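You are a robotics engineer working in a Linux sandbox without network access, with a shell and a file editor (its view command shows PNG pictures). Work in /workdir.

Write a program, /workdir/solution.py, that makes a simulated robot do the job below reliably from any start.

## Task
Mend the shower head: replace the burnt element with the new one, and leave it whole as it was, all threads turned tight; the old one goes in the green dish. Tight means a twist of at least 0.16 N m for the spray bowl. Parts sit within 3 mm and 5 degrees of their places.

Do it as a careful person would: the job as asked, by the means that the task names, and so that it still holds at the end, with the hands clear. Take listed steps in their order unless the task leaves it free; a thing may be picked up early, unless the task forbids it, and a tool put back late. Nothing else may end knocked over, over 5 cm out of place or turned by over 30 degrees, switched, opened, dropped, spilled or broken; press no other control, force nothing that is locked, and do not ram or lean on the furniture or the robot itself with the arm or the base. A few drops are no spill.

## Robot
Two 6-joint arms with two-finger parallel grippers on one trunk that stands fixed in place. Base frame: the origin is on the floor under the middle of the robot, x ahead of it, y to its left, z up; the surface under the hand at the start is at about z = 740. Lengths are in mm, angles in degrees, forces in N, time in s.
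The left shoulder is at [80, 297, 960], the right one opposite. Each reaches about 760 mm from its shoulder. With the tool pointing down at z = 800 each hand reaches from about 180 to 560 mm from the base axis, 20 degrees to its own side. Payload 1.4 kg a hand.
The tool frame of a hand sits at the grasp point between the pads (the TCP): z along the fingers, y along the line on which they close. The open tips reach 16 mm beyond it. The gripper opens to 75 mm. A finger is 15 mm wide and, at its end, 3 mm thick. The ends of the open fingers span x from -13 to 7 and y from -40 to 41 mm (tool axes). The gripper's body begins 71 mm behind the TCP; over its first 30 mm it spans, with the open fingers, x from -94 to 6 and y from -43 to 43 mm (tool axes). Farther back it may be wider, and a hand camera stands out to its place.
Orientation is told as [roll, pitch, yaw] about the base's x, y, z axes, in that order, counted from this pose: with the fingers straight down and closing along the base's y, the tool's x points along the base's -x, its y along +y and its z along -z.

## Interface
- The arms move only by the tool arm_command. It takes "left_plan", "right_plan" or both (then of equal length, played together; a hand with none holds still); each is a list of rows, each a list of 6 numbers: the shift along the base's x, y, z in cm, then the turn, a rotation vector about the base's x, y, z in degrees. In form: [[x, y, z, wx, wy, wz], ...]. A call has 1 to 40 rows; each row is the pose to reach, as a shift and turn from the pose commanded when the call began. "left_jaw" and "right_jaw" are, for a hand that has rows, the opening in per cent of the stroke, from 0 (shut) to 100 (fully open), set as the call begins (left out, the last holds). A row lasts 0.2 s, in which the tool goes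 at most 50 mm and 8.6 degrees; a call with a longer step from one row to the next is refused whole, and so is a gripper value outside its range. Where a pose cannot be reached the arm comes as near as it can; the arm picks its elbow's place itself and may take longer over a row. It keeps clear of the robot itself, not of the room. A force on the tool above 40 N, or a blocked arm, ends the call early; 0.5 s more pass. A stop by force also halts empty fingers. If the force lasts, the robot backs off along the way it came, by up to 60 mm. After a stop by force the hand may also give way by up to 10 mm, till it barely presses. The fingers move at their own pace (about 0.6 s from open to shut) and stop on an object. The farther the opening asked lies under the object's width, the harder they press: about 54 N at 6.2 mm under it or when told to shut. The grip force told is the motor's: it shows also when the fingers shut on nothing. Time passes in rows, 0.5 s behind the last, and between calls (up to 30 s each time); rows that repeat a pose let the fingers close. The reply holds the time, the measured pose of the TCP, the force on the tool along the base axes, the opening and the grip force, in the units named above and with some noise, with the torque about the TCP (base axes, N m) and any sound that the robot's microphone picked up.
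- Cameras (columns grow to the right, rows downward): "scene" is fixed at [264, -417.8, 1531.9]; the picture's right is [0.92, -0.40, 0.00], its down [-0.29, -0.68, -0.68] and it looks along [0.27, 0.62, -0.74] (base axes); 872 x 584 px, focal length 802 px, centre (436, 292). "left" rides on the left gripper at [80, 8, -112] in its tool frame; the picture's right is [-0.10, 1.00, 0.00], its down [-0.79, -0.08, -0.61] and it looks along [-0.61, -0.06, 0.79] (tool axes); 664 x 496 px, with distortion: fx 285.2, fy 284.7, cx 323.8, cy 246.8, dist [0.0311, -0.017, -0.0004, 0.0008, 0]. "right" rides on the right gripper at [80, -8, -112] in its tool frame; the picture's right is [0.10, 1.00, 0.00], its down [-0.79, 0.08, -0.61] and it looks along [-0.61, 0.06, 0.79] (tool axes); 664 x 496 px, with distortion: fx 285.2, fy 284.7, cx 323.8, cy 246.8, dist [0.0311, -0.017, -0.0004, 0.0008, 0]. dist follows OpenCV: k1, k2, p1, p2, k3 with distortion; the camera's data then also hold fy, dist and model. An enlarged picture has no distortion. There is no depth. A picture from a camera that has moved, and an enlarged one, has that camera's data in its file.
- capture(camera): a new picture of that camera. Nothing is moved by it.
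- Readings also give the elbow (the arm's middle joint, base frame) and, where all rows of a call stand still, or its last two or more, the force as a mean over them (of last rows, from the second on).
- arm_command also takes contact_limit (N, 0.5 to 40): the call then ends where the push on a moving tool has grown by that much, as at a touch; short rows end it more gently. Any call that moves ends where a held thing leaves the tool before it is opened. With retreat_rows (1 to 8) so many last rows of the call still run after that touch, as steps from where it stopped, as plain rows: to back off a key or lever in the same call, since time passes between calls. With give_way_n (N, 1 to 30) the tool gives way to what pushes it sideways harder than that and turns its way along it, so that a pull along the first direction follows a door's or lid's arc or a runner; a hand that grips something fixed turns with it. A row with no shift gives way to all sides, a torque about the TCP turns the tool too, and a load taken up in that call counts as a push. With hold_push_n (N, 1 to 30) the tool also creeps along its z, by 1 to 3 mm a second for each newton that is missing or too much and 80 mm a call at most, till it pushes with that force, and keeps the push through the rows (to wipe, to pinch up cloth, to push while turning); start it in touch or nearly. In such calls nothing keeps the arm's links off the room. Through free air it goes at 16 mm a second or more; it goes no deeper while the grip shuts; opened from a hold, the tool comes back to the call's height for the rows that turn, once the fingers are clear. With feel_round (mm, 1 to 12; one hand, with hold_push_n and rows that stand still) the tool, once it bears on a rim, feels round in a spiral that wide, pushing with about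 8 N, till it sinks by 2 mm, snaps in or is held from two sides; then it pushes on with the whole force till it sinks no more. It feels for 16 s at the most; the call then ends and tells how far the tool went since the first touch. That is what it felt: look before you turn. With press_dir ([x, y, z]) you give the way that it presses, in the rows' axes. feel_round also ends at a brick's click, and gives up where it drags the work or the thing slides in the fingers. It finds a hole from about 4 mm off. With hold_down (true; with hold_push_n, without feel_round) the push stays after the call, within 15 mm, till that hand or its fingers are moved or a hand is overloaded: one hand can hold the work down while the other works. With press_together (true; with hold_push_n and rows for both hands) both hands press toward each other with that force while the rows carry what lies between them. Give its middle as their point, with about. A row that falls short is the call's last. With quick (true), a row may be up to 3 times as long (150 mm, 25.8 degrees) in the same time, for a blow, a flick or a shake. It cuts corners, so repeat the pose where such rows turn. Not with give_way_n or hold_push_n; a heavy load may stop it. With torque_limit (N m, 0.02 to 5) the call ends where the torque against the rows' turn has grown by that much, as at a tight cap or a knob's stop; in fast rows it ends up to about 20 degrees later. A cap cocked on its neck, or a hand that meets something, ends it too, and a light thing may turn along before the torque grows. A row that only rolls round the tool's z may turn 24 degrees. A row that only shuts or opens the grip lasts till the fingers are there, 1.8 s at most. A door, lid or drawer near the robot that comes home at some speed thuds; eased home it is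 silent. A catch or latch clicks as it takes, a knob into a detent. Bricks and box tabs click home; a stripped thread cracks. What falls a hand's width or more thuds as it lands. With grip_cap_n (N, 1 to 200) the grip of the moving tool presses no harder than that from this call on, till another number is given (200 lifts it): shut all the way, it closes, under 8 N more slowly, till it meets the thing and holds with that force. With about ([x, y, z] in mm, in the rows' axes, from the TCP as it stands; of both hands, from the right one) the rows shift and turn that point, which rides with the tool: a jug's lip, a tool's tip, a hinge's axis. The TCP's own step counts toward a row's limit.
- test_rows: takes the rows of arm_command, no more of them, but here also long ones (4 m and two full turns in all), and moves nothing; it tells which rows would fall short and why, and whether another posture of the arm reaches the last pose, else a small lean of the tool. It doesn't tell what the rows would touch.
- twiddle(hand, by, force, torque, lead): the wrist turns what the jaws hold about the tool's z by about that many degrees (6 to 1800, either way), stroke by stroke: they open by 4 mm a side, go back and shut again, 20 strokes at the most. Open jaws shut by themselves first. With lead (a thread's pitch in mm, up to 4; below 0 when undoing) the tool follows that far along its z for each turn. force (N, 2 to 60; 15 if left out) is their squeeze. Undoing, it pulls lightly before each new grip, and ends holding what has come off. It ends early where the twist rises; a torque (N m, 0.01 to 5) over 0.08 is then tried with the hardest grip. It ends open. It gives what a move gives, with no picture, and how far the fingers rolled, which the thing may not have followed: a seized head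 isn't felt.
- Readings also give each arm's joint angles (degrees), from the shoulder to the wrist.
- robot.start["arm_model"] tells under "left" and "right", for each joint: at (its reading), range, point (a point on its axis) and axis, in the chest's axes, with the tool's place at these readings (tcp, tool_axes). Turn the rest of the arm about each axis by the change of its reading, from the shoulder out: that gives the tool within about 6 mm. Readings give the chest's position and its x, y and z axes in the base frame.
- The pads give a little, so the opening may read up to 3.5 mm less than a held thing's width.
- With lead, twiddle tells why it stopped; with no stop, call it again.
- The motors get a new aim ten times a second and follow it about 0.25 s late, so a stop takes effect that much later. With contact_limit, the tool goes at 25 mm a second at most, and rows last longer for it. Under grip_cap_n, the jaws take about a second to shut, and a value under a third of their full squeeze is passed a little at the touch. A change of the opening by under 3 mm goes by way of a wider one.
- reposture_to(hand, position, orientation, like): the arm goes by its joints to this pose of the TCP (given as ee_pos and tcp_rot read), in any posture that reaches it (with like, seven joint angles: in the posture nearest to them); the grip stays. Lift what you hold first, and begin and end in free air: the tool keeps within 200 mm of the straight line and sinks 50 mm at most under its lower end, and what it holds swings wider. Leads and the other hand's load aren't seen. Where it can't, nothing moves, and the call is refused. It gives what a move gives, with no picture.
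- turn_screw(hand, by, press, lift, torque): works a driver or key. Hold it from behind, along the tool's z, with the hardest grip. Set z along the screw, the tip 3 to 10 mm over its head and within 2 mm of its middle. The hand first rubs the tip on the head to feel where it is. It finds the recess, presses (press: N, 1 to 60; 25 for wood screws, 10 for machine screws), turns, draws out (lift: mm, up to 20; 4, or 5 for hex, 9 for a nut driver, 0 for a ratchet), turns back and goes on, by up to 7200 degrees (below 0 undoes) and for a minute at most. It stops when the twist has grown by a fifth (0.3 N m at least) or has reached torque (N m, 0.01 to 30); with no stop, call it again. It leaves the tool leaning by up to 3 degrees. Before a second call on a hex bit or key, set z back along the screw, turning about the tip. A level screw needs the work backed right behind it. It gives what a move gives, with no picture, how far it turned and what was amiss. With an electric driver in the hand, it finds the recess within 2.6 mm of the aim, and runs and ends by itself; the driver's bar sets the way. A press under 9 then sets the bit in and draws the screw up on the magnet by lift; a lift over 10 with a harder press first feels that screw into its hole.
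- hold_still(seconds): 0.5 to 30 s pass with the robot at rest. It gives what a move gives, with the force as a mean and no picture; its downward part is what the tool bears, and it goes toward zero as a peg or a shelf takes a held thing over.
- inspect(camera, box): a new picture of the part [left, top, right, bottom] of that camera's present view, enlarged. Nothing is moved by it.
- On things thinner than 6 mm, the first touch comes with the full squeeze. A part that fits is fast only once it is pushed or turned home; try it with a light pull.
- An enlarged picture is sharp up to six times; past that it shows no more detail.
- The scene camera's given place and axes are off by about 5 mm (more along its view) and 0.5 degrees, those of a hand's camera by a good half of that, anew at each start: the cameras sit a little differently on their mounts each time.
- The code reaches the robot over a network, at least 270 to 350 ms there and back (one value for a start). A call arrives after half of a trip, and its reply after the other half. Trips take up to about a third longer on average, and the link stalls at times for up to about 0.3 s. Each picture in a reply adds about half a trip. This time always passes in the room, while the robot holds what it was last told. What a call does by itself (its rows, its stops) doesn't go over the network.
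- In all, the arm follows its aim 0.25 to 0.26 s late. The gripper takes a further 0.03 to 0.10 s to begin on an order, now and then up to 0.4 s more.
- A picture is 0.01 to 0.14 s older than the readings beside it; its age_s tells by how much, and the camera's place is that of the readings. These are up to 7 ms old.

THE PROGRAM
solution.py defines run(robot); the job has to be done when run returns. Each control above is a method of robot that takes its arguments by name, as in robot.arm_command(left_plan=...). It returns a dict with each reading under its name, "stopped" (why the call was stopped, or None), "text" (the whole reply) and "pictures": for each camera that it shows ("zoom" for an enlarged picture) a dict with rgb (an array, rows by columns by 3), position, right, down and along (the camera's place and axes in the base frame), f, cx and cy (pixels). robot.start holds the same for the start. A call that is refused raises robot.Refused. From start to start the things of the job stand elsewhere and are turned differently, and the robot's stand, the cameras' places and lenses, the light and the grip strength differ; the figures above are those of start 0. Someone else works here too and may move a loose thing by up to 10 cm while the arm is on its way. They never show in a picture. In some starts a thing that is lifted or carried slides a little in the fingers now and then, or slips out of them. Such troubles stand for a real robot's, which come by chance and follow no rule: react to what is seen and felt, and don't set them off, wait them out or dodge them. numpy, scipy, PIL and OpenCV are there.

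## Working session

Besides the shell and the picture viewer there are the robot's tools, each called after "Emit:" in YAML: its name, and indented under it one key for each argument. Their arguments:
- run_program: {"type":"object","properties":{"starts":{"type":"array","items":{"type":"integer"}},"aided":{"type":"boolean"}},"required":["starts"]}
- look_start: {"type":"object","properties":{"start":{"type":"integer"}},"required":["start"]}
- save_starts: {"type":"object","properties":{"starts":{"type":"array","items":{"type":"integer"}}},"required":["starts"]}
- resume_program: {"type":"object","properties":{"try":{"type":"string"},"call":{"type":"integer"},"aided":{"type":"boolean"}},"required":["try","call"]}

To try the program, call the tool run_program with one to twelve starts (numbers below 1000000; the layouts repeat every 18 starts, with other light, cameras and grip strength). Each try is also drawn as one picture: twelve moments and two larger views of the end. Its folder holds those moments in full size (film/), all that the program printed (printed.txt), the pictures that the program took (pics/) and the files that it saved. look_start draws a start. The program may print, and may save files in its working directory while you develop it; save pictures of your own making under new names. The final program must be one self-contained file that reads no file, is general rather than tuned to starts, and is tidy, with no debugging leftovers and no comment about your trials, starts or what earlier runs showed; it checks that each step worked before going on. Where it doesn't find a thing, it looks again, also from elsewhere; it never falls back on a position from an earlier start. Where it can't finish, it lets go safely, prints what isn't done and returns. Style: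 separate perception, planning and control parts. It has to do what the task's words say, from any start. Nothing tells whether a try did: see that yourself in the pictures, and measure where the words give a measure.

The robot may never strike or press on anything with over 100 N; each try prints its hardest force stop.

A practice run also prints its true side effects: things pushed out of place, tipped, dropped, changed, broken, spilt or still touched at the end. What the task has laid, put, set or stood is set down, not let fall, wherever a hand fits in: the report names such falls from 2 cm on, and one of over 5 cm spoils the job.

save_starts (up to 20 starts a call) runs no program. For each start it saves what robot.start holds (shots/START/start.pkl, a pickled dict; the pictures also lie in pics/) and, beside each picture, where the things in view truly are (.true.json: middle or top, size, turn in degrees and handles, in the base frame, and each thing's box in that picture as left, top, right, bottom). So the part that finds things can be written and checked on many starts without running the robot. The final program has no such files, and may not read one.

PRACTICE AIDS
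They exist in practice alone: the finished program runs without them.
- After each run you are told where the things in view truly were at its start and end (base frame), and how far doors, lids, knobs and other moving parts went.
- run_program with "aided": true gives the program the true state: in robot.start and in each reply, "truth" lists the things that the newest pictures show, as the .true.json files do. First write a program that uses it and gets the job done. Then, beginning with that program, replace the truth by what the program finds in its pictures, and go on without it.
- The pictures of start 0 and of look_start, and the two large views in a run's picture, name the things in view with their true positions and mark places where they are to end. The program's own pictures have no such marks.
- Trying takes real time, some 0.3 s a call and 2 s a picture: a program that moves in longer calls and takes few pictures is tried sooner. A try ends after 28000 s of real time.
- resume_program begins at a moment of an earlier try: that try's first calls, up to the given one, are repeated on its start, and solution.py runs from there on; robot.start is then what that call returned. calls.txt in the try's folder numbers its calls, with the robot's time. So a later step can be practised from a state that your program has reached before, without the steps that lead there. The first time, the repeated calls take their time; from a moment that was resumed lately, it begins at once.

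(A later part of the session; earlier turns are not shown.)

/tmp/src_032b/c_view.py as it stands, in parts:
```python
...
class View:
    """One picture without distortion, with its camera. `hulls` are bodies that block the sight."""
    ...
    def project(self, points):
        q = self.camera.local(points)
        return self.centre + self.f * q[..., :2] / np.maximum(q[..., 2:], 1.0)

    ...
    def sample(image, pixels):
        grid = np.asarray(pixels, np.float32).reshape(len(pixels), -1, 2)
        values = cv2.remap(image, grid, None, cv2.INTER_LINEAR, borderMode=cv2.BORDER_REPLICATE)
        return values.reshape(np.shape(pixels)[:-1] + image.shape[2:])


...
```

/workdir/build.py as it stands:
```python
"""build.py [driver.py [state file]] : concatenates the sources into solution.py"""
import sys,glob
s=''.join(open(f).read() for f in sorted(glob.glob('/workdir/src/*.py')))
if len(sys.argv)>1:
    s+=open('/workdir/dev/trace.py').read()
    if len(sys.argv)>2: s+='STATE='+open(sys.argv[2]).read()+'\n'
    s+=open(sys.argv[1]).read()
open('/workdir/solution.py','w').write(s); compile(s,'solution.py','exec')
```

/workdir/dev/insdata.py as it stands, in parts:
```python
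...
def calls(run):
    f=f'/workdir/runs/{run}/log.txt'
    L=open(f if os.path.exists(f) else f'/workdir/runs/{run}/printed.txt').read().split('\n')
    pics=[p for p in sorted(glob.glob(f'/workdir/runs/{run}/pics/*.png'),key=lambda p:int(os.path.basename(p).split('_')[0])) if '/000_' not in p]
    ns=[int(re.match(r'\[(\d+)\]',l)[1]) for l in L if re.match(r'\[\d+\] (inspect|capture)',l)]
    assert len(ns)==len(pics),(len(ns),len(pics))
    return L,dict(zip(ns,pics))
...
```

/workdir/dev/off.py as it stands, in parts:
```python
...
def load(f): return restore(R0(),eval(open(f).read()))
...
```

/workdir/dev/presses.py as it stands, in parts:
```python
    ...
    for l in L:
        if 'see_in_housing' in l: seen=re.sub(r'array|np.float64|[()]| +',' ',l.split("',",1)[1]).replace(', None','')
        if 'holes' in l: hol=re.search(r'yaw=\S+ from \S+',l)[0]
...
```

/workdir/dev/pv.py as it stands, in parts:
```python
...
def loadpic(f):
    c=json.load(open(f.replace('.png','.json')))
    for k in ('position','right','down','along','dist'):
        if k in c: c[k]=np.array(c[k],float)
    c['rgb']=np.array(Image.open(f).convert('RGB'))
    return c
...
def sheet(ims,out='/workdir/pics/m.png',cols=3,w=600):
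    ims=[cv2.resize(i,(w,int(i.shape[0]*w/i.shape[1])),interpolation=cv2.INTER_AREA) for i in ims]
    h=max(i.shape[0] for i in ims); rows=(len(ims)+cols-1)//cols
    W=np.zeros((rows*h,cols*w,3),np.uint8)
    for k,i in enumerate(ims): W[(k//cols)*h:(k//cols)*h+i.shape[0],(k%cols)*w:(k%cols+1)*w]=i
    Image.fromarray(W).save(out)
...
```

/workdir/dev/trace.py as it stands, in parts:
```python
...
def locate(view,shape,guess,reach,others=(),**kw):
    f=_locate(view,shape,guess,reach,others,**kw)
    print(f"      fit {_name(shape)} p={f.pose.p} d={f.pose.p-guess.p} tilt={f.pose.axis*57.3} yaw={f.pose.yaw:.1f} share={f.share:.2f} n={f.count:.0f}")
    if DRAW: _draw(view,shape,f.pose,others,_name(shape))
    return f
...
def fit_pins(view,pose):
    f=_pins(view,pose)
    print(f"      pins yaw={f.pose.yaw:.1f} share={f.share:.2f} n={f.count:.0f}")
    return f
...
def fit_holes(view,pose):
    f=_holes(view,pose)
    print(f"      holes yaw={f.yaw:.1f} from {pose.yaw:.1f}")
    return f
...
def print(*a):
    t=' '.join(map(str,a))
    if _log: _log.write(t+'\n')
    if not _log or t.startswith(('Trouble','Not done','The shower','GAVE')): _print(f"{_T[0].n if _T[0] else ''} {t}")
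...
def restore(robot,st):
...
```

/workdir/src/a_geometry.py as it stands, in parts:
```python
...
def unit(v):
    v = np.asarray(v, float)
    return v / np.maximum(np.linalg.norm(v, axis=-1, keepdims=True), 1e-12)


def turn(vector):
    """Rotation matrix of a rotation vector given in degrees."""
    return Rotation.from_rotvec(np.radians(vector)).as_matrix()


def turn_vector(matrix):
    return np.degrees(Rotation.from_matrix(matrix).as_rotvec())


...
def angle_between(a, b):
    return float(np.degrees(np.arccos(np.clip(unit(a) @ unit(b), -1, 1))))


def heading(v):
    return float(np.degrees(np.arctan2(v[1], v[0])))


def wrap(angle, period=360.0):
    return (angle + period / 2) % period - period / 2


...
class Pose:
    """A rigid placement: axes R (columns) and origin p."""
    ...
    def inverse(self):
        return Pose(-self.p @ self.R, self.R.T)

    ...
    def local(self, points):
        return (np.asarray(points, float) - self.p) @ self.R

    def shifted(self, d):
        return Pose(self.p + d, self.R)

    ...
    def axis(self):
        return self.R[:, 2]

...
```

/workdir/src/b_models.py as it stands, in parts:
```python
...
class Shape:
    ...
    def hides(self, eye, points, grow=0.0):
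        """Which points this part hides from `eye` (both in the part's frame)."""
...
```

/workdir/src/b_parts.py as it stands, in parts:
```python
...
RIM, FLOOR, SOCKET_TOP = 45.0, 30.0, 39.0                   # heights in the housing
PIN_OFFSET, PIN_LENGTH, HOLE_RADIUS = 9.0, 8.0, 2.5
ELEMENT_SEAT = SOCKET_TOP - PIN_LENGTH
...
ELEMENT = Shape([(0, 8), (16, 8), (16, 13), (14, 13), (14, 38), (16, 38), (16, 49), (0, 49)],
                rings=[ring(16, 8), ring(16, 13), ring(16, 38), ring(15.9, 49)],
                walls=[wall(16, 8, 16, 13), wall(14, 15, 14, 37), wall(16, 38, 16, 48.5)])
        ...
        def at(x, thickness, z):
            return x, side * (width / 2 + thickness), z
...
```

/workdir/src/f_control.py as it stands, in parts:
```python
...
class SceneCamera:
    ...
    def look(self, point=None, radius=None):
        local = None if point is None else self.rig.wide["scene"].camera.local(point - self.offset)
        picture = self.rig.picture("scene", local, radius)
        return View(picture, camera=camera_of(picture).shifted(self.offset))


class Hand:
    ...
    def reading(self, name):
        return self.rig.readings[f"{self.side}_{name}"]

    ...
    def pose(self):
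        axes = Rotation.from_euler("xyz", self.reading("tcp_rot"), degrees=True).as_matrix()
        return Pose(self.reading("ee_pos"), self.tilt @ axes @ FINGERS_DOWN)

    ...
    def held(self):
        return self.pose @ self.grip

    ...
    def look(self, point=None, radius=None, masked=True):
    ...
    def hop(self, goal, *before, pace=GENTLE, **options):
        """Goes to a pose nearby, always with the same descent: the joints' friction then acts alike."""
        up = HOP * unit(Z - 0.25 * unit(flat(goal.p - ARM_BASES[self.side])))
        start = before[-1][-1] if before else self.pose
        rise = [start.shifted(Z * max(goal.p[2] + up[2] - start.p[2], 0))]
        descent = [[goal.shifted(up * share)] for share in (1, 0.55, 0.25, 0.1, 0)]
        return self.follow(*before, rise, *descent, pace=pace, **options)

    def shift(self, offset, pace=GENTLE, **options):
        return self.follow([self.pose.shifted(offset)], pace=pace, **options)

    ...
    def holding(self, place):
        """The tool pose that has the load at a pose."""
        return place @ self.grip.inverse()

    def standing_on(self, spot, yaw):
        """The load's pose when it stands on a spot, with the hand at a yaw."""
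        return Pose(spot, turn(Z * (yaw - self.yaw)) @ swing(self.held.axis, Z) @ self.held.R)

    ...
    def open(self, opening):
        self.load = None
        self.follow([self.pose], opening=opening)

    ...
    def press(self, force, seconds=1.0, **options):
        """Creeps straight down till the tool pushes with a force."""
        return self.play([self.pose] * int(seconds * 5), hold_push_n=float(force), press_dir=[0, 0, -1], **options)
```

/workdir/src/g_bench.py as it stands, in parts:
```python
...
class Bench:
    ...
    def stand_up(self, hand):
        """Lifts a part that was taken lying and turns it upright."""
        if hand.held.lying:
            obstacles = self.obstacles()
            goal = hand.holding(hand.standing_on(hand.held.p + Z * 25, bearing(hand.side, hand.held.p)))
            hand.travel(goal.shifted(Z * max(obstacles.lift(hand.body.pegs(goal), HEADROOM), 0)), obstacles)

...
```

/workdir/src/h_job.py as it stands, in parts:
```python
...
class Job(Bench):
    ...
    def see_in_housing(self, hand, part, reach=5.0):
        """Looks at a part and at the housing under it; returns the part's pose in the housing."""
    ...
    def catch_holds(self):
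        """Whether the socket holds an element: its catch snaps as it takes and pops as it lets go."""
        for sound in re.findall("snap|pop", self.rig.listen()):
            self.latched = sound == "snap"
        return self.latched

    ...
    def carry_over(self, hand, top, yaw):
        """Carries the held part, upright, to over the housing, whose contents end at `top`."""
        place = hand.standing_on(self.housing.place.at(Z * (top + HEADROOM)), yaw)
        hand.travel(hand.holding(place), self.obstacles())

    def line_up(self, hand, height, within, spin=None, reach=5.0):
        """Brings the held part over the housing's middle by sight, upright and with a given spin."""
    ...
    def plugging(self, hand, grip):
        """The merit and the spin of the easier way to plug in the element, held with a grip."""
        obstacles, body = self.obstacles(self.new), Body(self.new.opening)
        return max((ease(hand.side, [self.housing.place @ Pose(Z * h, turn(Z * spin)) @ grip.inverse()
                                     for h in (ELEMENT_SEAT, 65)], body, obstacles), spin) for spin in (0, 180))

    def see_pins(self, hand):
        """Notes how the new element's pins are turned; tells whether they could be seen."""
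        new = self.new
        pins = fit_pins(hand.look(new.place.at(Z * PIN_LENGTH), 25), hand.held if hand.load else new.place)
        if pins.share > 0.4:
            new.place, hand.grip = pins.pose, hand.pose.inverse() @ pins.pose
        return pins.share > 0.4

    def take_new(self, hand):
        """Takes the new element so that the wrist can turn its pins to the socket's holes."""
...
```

View /workdir/pics/m.png

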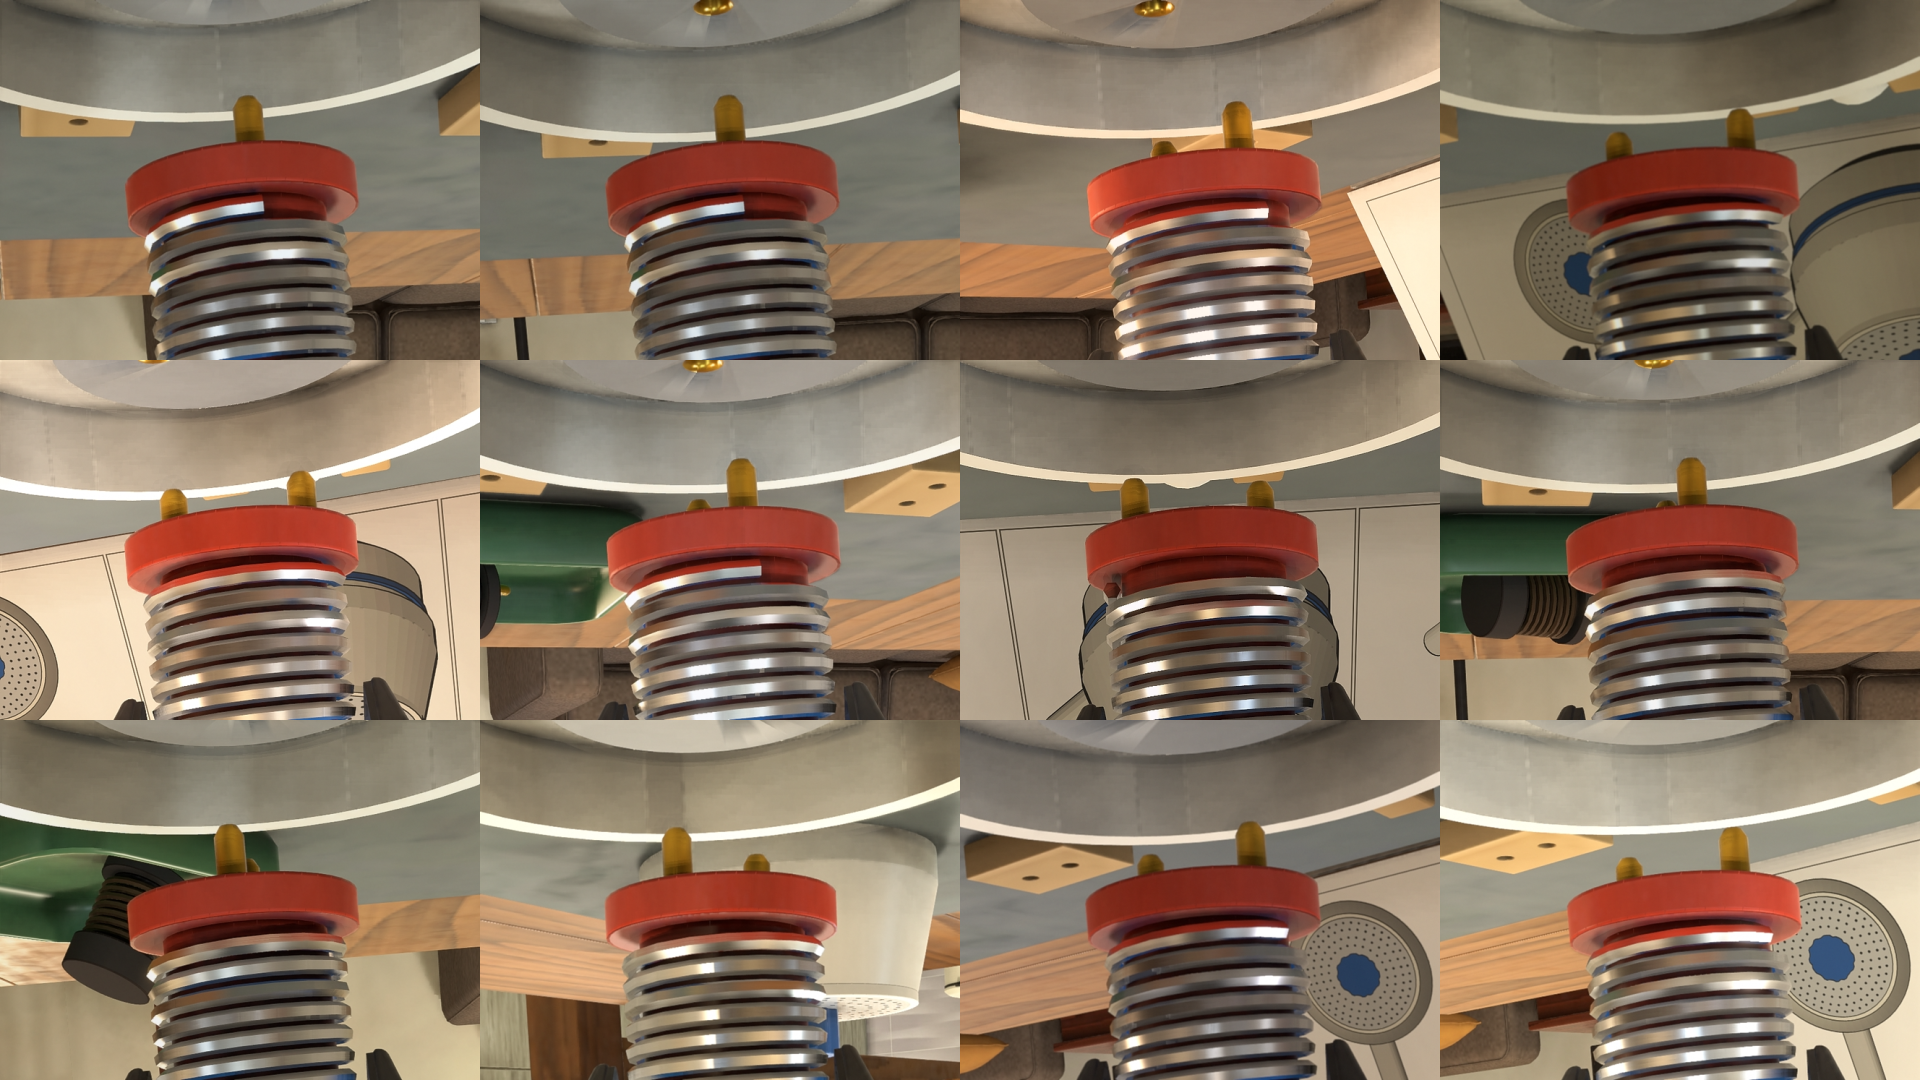

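```bash
cd /workdir; sed -i 's/PIN_OFFSET, PIN_LENGTH, HOLE_RADIUS = 9.0, 8.0, 2.5/PIN_OFFSET, PIN_LENGTH, HOLE_RADIUS = 9.0, 8.0, 2.9/' src/b_parts.py; cat > dev/pins2.py <<'E'
exec(open('/workdir/dev/insdata.py').read().split("if __name__")[0])
D=pickle.load(open('/tmp/ins.pkl','rb'))
def pins2(view,pose,free,r0=1.2,r1=1.9,L0=-0.1):
    rgb = cv2.GaussianBlur(view.rgb.astype(np.float32), (0, 0), 0.9)
    brass = np.clip(((rgb[..., 1] - rgb[..., 2]) / (rgb[..., 1] + 8) - 0.5) / 0.12, -1, 1)
    eye = pose.local(view.camera.p)
    across = unit(np.cross(Z, eye))
    pin = np.array([across * x + Z * h for h in np.arange(L0, PIN_LENGTH, 0.1) for x in np.arange(-2.05, 2.1, 0.1) if abs(x) < min(r0 + 0.4 * h,r1+.05)])
    best=(-1e9,)
    for spin in np.arange(-8,8.1,0.5):
      for dx in (np.arange(-.3,.31,.1) if free else [0]):
       for dz in (np.arange(-.6,.61,.1) if free else [0]):
        points = np.concatenate([pin + turn(Z * spin) @ Y * y for y in (-PIN_OFFSET, PIN_OFFSET)])
        hid=ELEMENT.hides(eye, points) if dx==(-.3 if free else 0) and dz==(-.6 if free else 0) else hid
        pixels = view.project(pose.at(points+across*dx+Z*dz))
        votes = view.sample(brass, pixels) * ~hid
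        best=max(best,(votes.sum(),spin,dx,dz))
    return best
E=[];ims=[]
for c,p0,R0,p1,R1,pe,Re in D:
    h=fit_holes(View(loadpic(c['holes'])),Pose(p0,R0)); Hinv=h.inverse()
    v=View(loadpic(c['pins'])); r=[]
    e0=Pose(pe,Re); e1=locate(v,ELEMENT,e0,2,sway=(1.0,0.5,0.01)).pose
    for e in (e0,e1):
        f=fit_pins(v,e); r.append((Hinv@f.pose).yaw)
        b=pins2(v,f.pose,True); r.append((Hinv@f.pose).yaw+b[1])
    e=[wrap(c['true']-y,180) for y in r]; E.append(e)
    print(c['run'],np.round(e,1),np.round(b[1:],2),'view',round(wrap(heading(f.pose.local(v.camera.p)),180)),e0.local(e1.p),turn_vector(e0.R.T@e1.R))
print(np.mean(E,0),np.std(E,0))
E
python dev/pins2.py
```

```text
031_start18 [2.4 0.9 0.4 0.9] [-0.5  0.  -0. ] view 39 [-0.23  0.19 -0.1 ] [ 0.35 -0.21  0.  ]
032_start20 [-0.7  0.8  0.3  1.3] [-1.   0.1 -0.1] view 56 [ 0.12 -0.07  0.14] [ 0.29 -0.45 -0.  ]
032_start27 [-0.5 -0.   0.5 -0.5] [ 1.  -0.1 -0. ] view -78 [-0.1   0.28 -0.08] [0.04 0.01 0.  ]
032_start30 [1. 1. 2. 2.] [0.  0.  0.1] view -28 [ 0.12 -0.11  0.04] [-0.39 -0.91  0.  ]
032_start32 [1.4 0.9 0.4 0.9] [-0.5  0.   0.1] view 16 [ 0.27  0.2  -0.24] [ 0.03  0.08 -0.  ]
032_start34 [-2. -4. -0. -1.] [ 1.  -0.2 -0. ] view -79 [-0.2  -0.12 -0.11] [-0.42 -0.19  0.  ]
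032_start34 [ 1.9  2.9 -0.1 -2.1] [ 2.  -0.3 -0. ] view -79 [ 0.4  -0.89 -0.1 ] [-0.59 -0.28 -0.  ]
034_start37 [1.9 0.9 0.9 0.9] [ 0.  -0.1 -0. ] view -55 [ 0.29 -0.11  0.15] [-0.03 -0.12  0.  ]
034_start39 [1.6 2.6 2.6 2.6] [0.  0.  0.1] view -19 [ 0.21 -0.03 -0.32] [-0.13 -0.22  0.  ]
034_start40 [ 0.3 -0.2  2.3  0.8] [ 1.5  0.  -0. ] view -7 [-0.01  0.04 -0.2 ] [-0.17 -0.05  0.  ]
034_start43 [0.6 0.6 0.6 0.1] [ 0.5  0.  -0. ] view -70 [0.05 0.31 0.08] [ 0.12 -0.1   0.  ]
034_start44 [ 1.4  0.9 -0.6 -0.1] [-0.5  0.  -0. ] view 14 [ 0.31  0.11 -0.26] [ 0.31 -0.12 -0.  ]
034_start46 [1.8 0.8 1.8 1.3] [ 0.5  0.  -0. ] view -77 [ 0.02  0.07 -0.17] [-0.1  -0.07 -0.  ]
034_start47 [0.4 1.4 0.4 1.9] [-1.5  0.3 -0. ] view 84 [-0.09 -0.15 -0.19] [-0.23  0.1   0.  ]
034_start49 [-0.3 -0.8 -0.3 -0.8] [ 0.5  0.  -0. ] view 53 [ 0.09 -0.02 -0.08] [ 0.02 -0.21  0.  ]
034_start51 [0.1 0.6 1.1 0.6] [ 0.5  0.  -0. ] view -38 [ 0.05 -0.1  -0.18] [-0.2  -0.09  0.  ]
034_start53 [ 0.3 -0.2  0.3  0.3] [ 0.  0. -0.] view -35 [-0.02 -0.1  -0.18] [-0.27 -0.02  0.  ]
[0.68 0.54 0.74 0.54] [1.12 1.44 0.9  1.16]
```

```bash
cd /workdir; cat > dev/probe.py <<'E'
exec_src=None
E
python - <<'E'
s=open('/workdir/dev/full.py').read().split("def run(robot):")[0]
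s+='''
def run(robot):
    j=restore(robot,STATE); hand,new=j.left,j.new
    j.take_new(hand); j.stand_up(hand)
    spin=j.plugging(hand,hand.grip)[1]
    j.carry_over(hand, RIM, hand.yaw + wrap(j.housing.place.yaw + spin - hand.held.yaw))
    j.line_up(hand, 60, 4.0, reach=30)
    j.see_pins(hand)
    j.housing.place = fit_holes(hand.look(j.housing.place.at(Z * SOCKET_TOP), 28), j.housing.place)
    spin=j.plugging(hand,hand.grip)[1]
    def line(height,off,sp,within=0.5):
        for attempt in range(8):
            seen=j.see_in_housing(hand,new); twist=wrap(sp-seen.yaw); slack=1+.15*attempt
            foot=j.housing.place.at(Z*height+off)
            if abs(twist)>1.2*slack or seen.tilt>2*slack: hand.hop(hand.holding(hand.standing_on(foot,hand.yaw+twist)))
            elif np.hypot(*(seen.p-off)[:2])>within*slack or abs(seen.p[2]-height)>1.5*slack: hand.hop(hand.pose.shifted(foot-hand.held.p))
            else: return seen,attempt
        return j.see_in_housing(hand,new),9
    out=turn(Z*(hand.yaw-j.housing.place.yaw))
    for tw,a,b in [(0,0,0),(3,0,0),(-3,0,0),(6,0,0),(-6,0,0),(0,1.2,0),(0,-1.2,0),(0,2.2,0),(0,-2.2,0),(0,0,1.5),(0,0,-1.5),(0,0,0)]:
        s0,n=line(SOCKET_TOP+3,out@[a,b,0],spin+tw); p0=hand.pose
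        hand.shift(-Z*7)
        s1=j.see_in_housing(hand,new)
        print('PROBE',(tw,a,b),'n',n,'before',s0.p@out,round(wrap(s0.yaw-spin),1),'after',s1.p@out,round(wrap(s1.yaw-spin),1),'tilt',(s0.axis@out)[:2]*57.3,(s1.axis@out)[:2]*57.3,'moved',(hand.pose.p-p0.p)@turn(Z*hand.yaw),'F',hand.reading('wrist_force'),'lean',round(angle_between(hand.pose.axis,-hand.held.axis),1))
        if j.catch_holds(): print('PROBE latched'); return
    for f in (4,7):
        p0=hand.pose; hand.press(f,2.0); print('PROBE press',f,j.catch_holds(),hand.pose.p-p0.p)
        if j.latched: break
'''
open('/workdir/dev/probe.py','w').write(s)
E
grep -h "checkpoint discard" runs/034_start{37,39,40}/log.txt; python build.py dev/probe.py runs/034_start39/state_discard_burnt.txt; tail -3 runs/034_start39/calls.txt; head -3 runs/034_start39/calls.txt
```

```text
=== checkpoint discard_burnt at call 174
=== checkpoint discard_burnt at call 154
=== checkpoint discard_burnt at call 139
251 549.1 s arm_command
252 550.3 s arm_command
253 551.6 s arm_command
1 4.8 s arm_command
2 9.5 s arm_command
3 9.8 s capture
```

Emit:
resume_program:
  try: "034_start39"
  call: 154
  aided: true

```text
start 39: the program ran to its end; ended at 654 s after 180 calls; force stops 0; side effects: shower element is still touched; picture: runs/035_start39/film.png
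truly, at the start (base frame, mm): new element middle [430.0, -50.0, 776.0], turned 61.0 degrees; spray bowl middle [525.0, 90.0, 824.0], turned -90.0 degrees; scrap dish top [516.0, -159.0, 756.0], turned 150.0 degrees; green dish middle [516.0, -159.0, 763.0], turned 150.0 degrees; shower housing middle [557.0, 90.0, 774.0], turned -90.0 degrees; shower work board middle [585.0, 90.0, 761.0], turned -90.0 degrees
truly, at the end (base frame, mm): new element middle [528.0, 89.0, 815.0], turned 96.0 degrees; spray bowl middle [634.0, 323.0, 788.0], turned 115.0 degrees; burnt element middle [507.0, -167.0, 772.0], turned -103.0 degrees; scrap dish top [516.0, -159.0, 756.0], turned 150.0 degrees; shower housing middle [557.0, 90.0, 774.0], turned -89.0 degrees; shower work board middle [585.0, 90.0, 761.0], turned -90.0 degrees; green dish middle [516.0, -159.0, 763.0], turned 150.0 degrees; shower leaflet middle [868.0, 67.0, 873.0], turned -90.0 degrees
```

```bash
cd /workdir; grep "PROBE\|holes\|pins" runs/035_start39/log.txt | sed 's/np.float64//g' | cut -c1-260; grep -B3 "PROBE (" runs/035_start39/log.txt | grep TRUE | cut -c1-150
```

```text
      pins yaw=-26.0 share=0.74 n=508
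      pins yaw=-2.9 share=0.62 n=482
      holes yaw=3.6 from 1.1
PROBE (0, 0, 0) n 2 before [ 0.1  0.4 41.2] 0.2 after [ 0.9  0.1 36.8] 0.2 tilt [-0.6  0. ] [-0.8 -0. ] moved [ 0.9 -0.1 -4.9] F [-1.6, 0.3, 3.4] lean 55.1
PROBE (3, 0, 0) n 3 before [-0.2 -0.6 41.9] 3.3 after [ 1.2 -0.4 37.9] 3.3 tilt [ 0.5 -0.1] [0.5 0. ] moved [ 1.2 -0.6 -4.6] F [-2.6, 0.3, 5.3] lean 55.6
PROBE (-3, 0, 0) n 7 before [-1.  -0.3 41.2] -2.6 after [ 1.1 -0.  36.3] -2.5 tilt [0.7 0.4] [0.3 0.3] moved [ 1.8 -0.1 -5.7] F [-0.6, -0.1, 1.7] lean 55.7
PROBE (6, 0, 0) n 2 before [-0.  -0.3 42.6] 5.1 after [ 0.9 -0.5 38. ] 5.3 tilt [ 0.1 -0.6] [ 0.5 -0.3] moved [ 1.2 -0.4 -5. ] F [-4.4, 0.5, 6.0] lean 56.1
PROBE (-6, 0, 0) n 2 before [-0.  -0.1 41.9] -4.8 after [ 1.   0.1 36.7] -4.9 tilt [0.7 0.6] [0.2 0.4] moved [ 0.8 -0.1 -5.6] F [-2.0, -0.6, 4.2] lean 55.9
PROBE (0, 1.2, 0) n 2 before [ 0.7  0.3 42.2] -0.1 after [ 1.   0.  37.2] -0.0 tilt [0.2 0.1] [-0.   0.1] moved [ 0.5  0.3 -5.4] F [-2.3, 0.1, 3.3] lean 56.2
PROBE (0, -1.2, 0) n 2 before [-1.4  0.4 40.9] -0.1 after [ 0.9 -0.  36.9] -0.0 tilt [-0.1 -0.2] [-0.6  0.1] moved [ 2.  -0.1 -4.3] F [-1.1, 1.6, 3.6] lean 56.2
PROBE (0, 2.2, 0) n 2 before [ 2.2 -0.4 41.6] 0.2 after [ 5.7 -1.  38.6] 0.1 tilt [ 0.2 -0.1] [-0.2  0.2] moved [ 2.7 -1.  -3.2] F [-2.1, 0.8, 2.9] lean 56.7
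PROBE (0, -2.2, 0) n 4 before [-2.1 -0.5 42.2] 0.1 after [ 0.5 -0.5 37.8] 0.1 tilt [-0.  -0.1] [-0.4  0.1] moved [ 2.1 -0.7 -4.7] F [-0.5, 0.3, 2.0] lean 56.5
PROBE (0, 0, 1.5) n 2 before [-0.4  1.2 41.6] 0.5 after [ 1.1  0.4 37.5] 0.4 tilt [ 0.2 -0.1] [-0.4  0.1] moved [ 0.9 -0.7 -5. ] F [-2.8, 0.4, 3.0] lean 56.3
PROBE (0, 0, -1.5) n 3 before [-0.5 -1.8 41.4] 0.0 after [ 3.6 -2.3 38.6] -0.0 tilt [ 0.3 -0. ] [-0.1  0.3] moved [ 3.4 -0.6 -3.1] F [-0.2, 0.5, 2.6] lean 57.0
PROBE (0, 0, 0) n 3 before [ 0.6  0.3 42.2] 0.5 after [ 1.4  0.1 37.8] 0.5 tilt [0.5 0. ] [0.1 0.2] moved [ 0.8 -0.1 -4.7] F [-1.5, 0.3, 4.3] lean 56.5
PROBE press 4 False [ 0.4 -0.1 -0.5]
PROBE press 7 False [ 2.9 -1.2 -1.2]
      TRUE [('new element', [525.0, 89.0, 814.0], 95.0, 1), ('shower housing', [556.0, 89.0, 774.0], -89.0, 0)]
      TRUE [('new element', [525.0, 88.0, 815.0], 98.0, 0), ('shower housing', [556.0, 89.0, 774.0], -89.0, 0)]
      TRUE [('new element', [525.0, 89.0, 813.0], 92.0, 1), ('shower housing', [557.0, 89.0, 774.0], -89.0, 0)]
      TRUE [('new element', [525.0, 88.0, 815.0], 100.0, 0), ('shower housing', [557.0, 89.0, 774.0], -89.0, 0)]
      TRUE [('new element', [525.0, 89.0, 813.0], 90.0, 1), ('shower housing', [557.0, 89.0, 774.0], -89.0, 0)]
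      TRUE [('new element', [525.0, 89.0, 814.0], 95.0, 1), ('shower housing', [557.0, 89.0, 774.0], -89.0, 0)]
      TRUE [('new element', [525.0, 89.0, 814.0], 95.0, 1), ('shower housing', [557.0, 89.0, 774.0], -89.0, 0)]
      TRUE [('new element', [529.0, 87.0, 815.0], 95.0, 1), ('shower housing', [557.0, 89.0, 774.0], -89.0, 0)]
      TRUE [('new element', [525.0, 89.0, 815.0], 95.0, 1), ('shower housing', [557.0, 89.0, 774.0], -89.0, 0)]
      TRUE [('new element', [525.0, 89.0, 814.0], 95.0, 1), ('shower housing', [557.0, 90.0, 774.0], -89.0, 0)]
      TRUE [('new element', [527.0, 86.0, 815.0], 95.0, 1), ('shower housing', [557.0, 90.0, 774.0], -89.0, 0)]
      TRUE [('new element', [526.0, 89.0, 815.0], 95.0, 1), ('shower housing', [557.0, 90.0, 774.0], -89.0, 0)]
```

```bash
cd /workdir; grep -n -A3 "capture {'camera': '\(left\|right\)" runs/034_start37/log.txt | grep -v "^--" | cut -c1-150 | head -40; for r in runs/034_*; do echo $r; grep -A2 "capture {'camera': '\(left\|right\)" $r/log.txt | grep "dish" | paste - - | cut -c1-130; done; cat > /tmp/v.py <<'E'
exec(open('/workdir/dev/insdata.py').read().split("if __name__")[0])
ims=[]
for run in ('034_start37','034_start59','034_start42'):
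    L,P=calls(run)
    for l in L:
        m=re.match(r"\[(\d+)\] capture {'camera': '(left|right)",l)
        if m: ims.append(View(loadpic(P[int(m[1])])).rgb)
sheet(ims[:4]+ims[-5:],cols=3,w=560)
E
python /tmp/v.py
```

```text
259:[138] capture {'camera': 'left'}
260-      dish [ 544.2 -148.1  756. ] 0.77
261-      TRUE [('green dish', [525.0, -125.0, 763.0], -90.0, 0)]
262-    see_dish (True, array([ 544.2, -148.1,  756. ]), None)
265:[140] capture {'camera': 'left'}
266-      dish [ 588.2 -168.1  756. ] 0.73
267-      TRUE [('green dish', [525.0, -125.0, 763.0], -90.0, 0)]
268-    see_dish (True, array([ 588.2, -168.1,  756. ]), None)
271:[142] capture {'camera': 'left'}
272-      dish [ 524.2 -174.1  756. ] 0.57
273-      TRUE [('green dish', [525.0, -125.0, 763.0], -90.0, 0)]
274-    see_dish (True, array([ 524.2, -174.1,  756. ]), None)
277:[144] capture {'camera': 'left'}
278-      dish [ 574.2 -166.1  756. ] 0.78
279-      TRUE [('green dish', [525.0, -125.0, 763.0], -90.0, 0)]
280-    see_dish (True, array([ 574.2, -166.1,  756. ]), None)
284:[146] capture {'camera': 'left'}
285-      dish [ 526.2 -176.1  756. ] 0.66
286-      TRUE [('green dish', [525.0, -125.0, 763.0], -90.0, 0)]
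287-    see_dish (True, array([ 526.2, -176.1,  756. ]), None)
290:[148] capture {'camera': 'left'}
291-      dish [ 582.2 -176.1  756. ] 0.78
292-      TRUE [('green dish', [525.0, -125.0, 763.0], -90.0, 0)]
293-    see_dish (True, array([ 582.2, -176.1,  756. ]), None)
296:[150] capture {'camera': 'left'}
297-      dish [ 524.2 -170.1  756. ] 0.51
298-      TRUE [('green dish', [525.0, -125.0, 763.0], -90.0, 0)]
299-    see_dish (True, array([ 524.2, -170.1,  756. ]), None)
302:[152] capture {'camera': 'left'}
303-      dish [ 558.2 -158.1  756. ] 0.78
304-      TRUE [('green dish', [525.0, -125.0, 763.0], -90.0, 0)]
305-    see_dish (True, array([ 558.2, -158.1,  756. ]), None)
309:[154] capture {'camera': 'left'}
310-      dish [ 586.2 -166.1  756. ] 0.61
311-      TRUE [('green dish', [525.0, -125.0, 763.0], -90.0, 0)]
312-    see_dish (True, array([ 586.2, -166.1,  756. ]), None)
315:[156] capture {'camera': 'left'}
316-      dish [ 524.2 -176.1  756. ] 0.55
317-      TRUE [('green dish', [525.0, -125.0, 763.0], -90.0, 0)]
318-    see_dish (True, array([ 524.2, -176.1,  756. ]), None)
runs/034_start37
      dish [ 544.2 -148.1  756. ] 0.77	      TRUE [('green dish', [525.0, -125.0, 763.0], -90.0, 0)]
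      dish [ 588.2 -168.1  756. ] 0.73	      TRUE [('green dish', [525.0, -125.0, 763.0], -90.0, 0)]
      dish [ 524.2 -174.1  756. ] 0.57	      TRUE [('green dish', [525.0, -125.0, 763.0], -90.0, 0)]
      dish [ 574.2 -166.1  756. ] 0.78	      TRUE [('green dish', [525.0, -125.0, 763.0], -90.0, 0)]
      dish [ 526.2 -176.1  756. ] 0.66	      TRUE [('green dish', [525.0, -125.0, 763.0], -90.0, 0)]
      dish [ 582.2 -176.1  756. ] 0.78	      TRUE [('green dish', [525.0, -125.0, 763.0], -90.0, 0)]
      dish [ 524.2 -170.1  756. ] 0.51	      TRUE [('green dish', [525.0, -125.0, 763.0], -90.0, 0)]
      dish [ 558.2 -158.1  756. ] 0.78	      TRUE [('green dish', [525.0, -125.0, 763.0], -90.0, 0)]
      dish [ 586.2 -166.1  756. ] 0.61	      TRUE [('green dish', [525.0, -125.0, 763.0], -90.0, 0)]
      dish [ 524.2 -176.1  756. ] 0.55	      TRUE [('green dish', [525.0, -125.0, 763.0], -90.0, 0)]
      dish [ 574.2 -168.1  756. ] 0.78	      TRUE [('green dish', [525.0, -125.0, 763.0], -90.0, 0)]
      dish [ 526.2 -176.1  756. ] 0.66	      TRUE [('green dish', [525.0, -125.0, 763.0], -90.0, 0)]
      dish [ 588.2 -182.1  756. ] 0.77	      TRUE [('green dish', [525.0, -125.0, 763.0], -90.0, 0)]
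runs/034_start39
      dish [ 525.1 -153.2  756. ] 0.9	      TRUE [('green dish', [516.0, -159.0, 763.0], 150.0, 0)]
runs/034_start40
      dish [ 471.8 -128.1  756. ] 0.68	      TRUE [('green dish', [475.0, -125.0, 763.0], -90.0, 0)]
runs/034_start42
      dish [526.3 -21.3 756. ] 0.77	      TRUE [('green dish', [525.0, -25.0, 763.0], -90.0, 0)]
runs/034_start43
      dish [ 515.9 -132.   756. ] 0.78	      TRUE [('green dish', [525.0, -125.0, 763.0], -90.0, 0)]
runs/034_start44
      dish [ 503.6 -105.6  756. ] 0.7	      TRUE [('green dish', [501.0, -107.0, 763.0], -179.0, 0)]
runs/034_start46
      dish [476.8 -67.3 756. ] 0.66	      TRUE [('green dish', [475.0, -75.0, 763.0], -90.0, 0)]
runs/034_start47
      dish [453.4 -70.9 756. ] 0.81	      TRUE [('green dish', [454.0, -68.0, 763.0], 123.0, 0)]
runs/034_start49
      dish [ 536.6 -127.1  756. ] 0.85	      TRUE [('green dish', [525.0, -125.0, 763.0], -90.0, 0)]
runs/034_start51
      dish [494.6 -76.7 756. ] 0.68	      TRUE [('green dish', [475.0, -75.0, 763.0], -90.0, 0)]
runs/034_start53
      dish [383.8 -18.7 756. ] 0.82	      TRUE [('green dish', [376.0, -3.0, 763.0], 134.0, 0)]
runs/034_start59
      dish [474.2 -46.8 756. ] 0.7	      TRUE [('green dish', [475.0, -25.0, 763.0], -90.0, 0)]
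```

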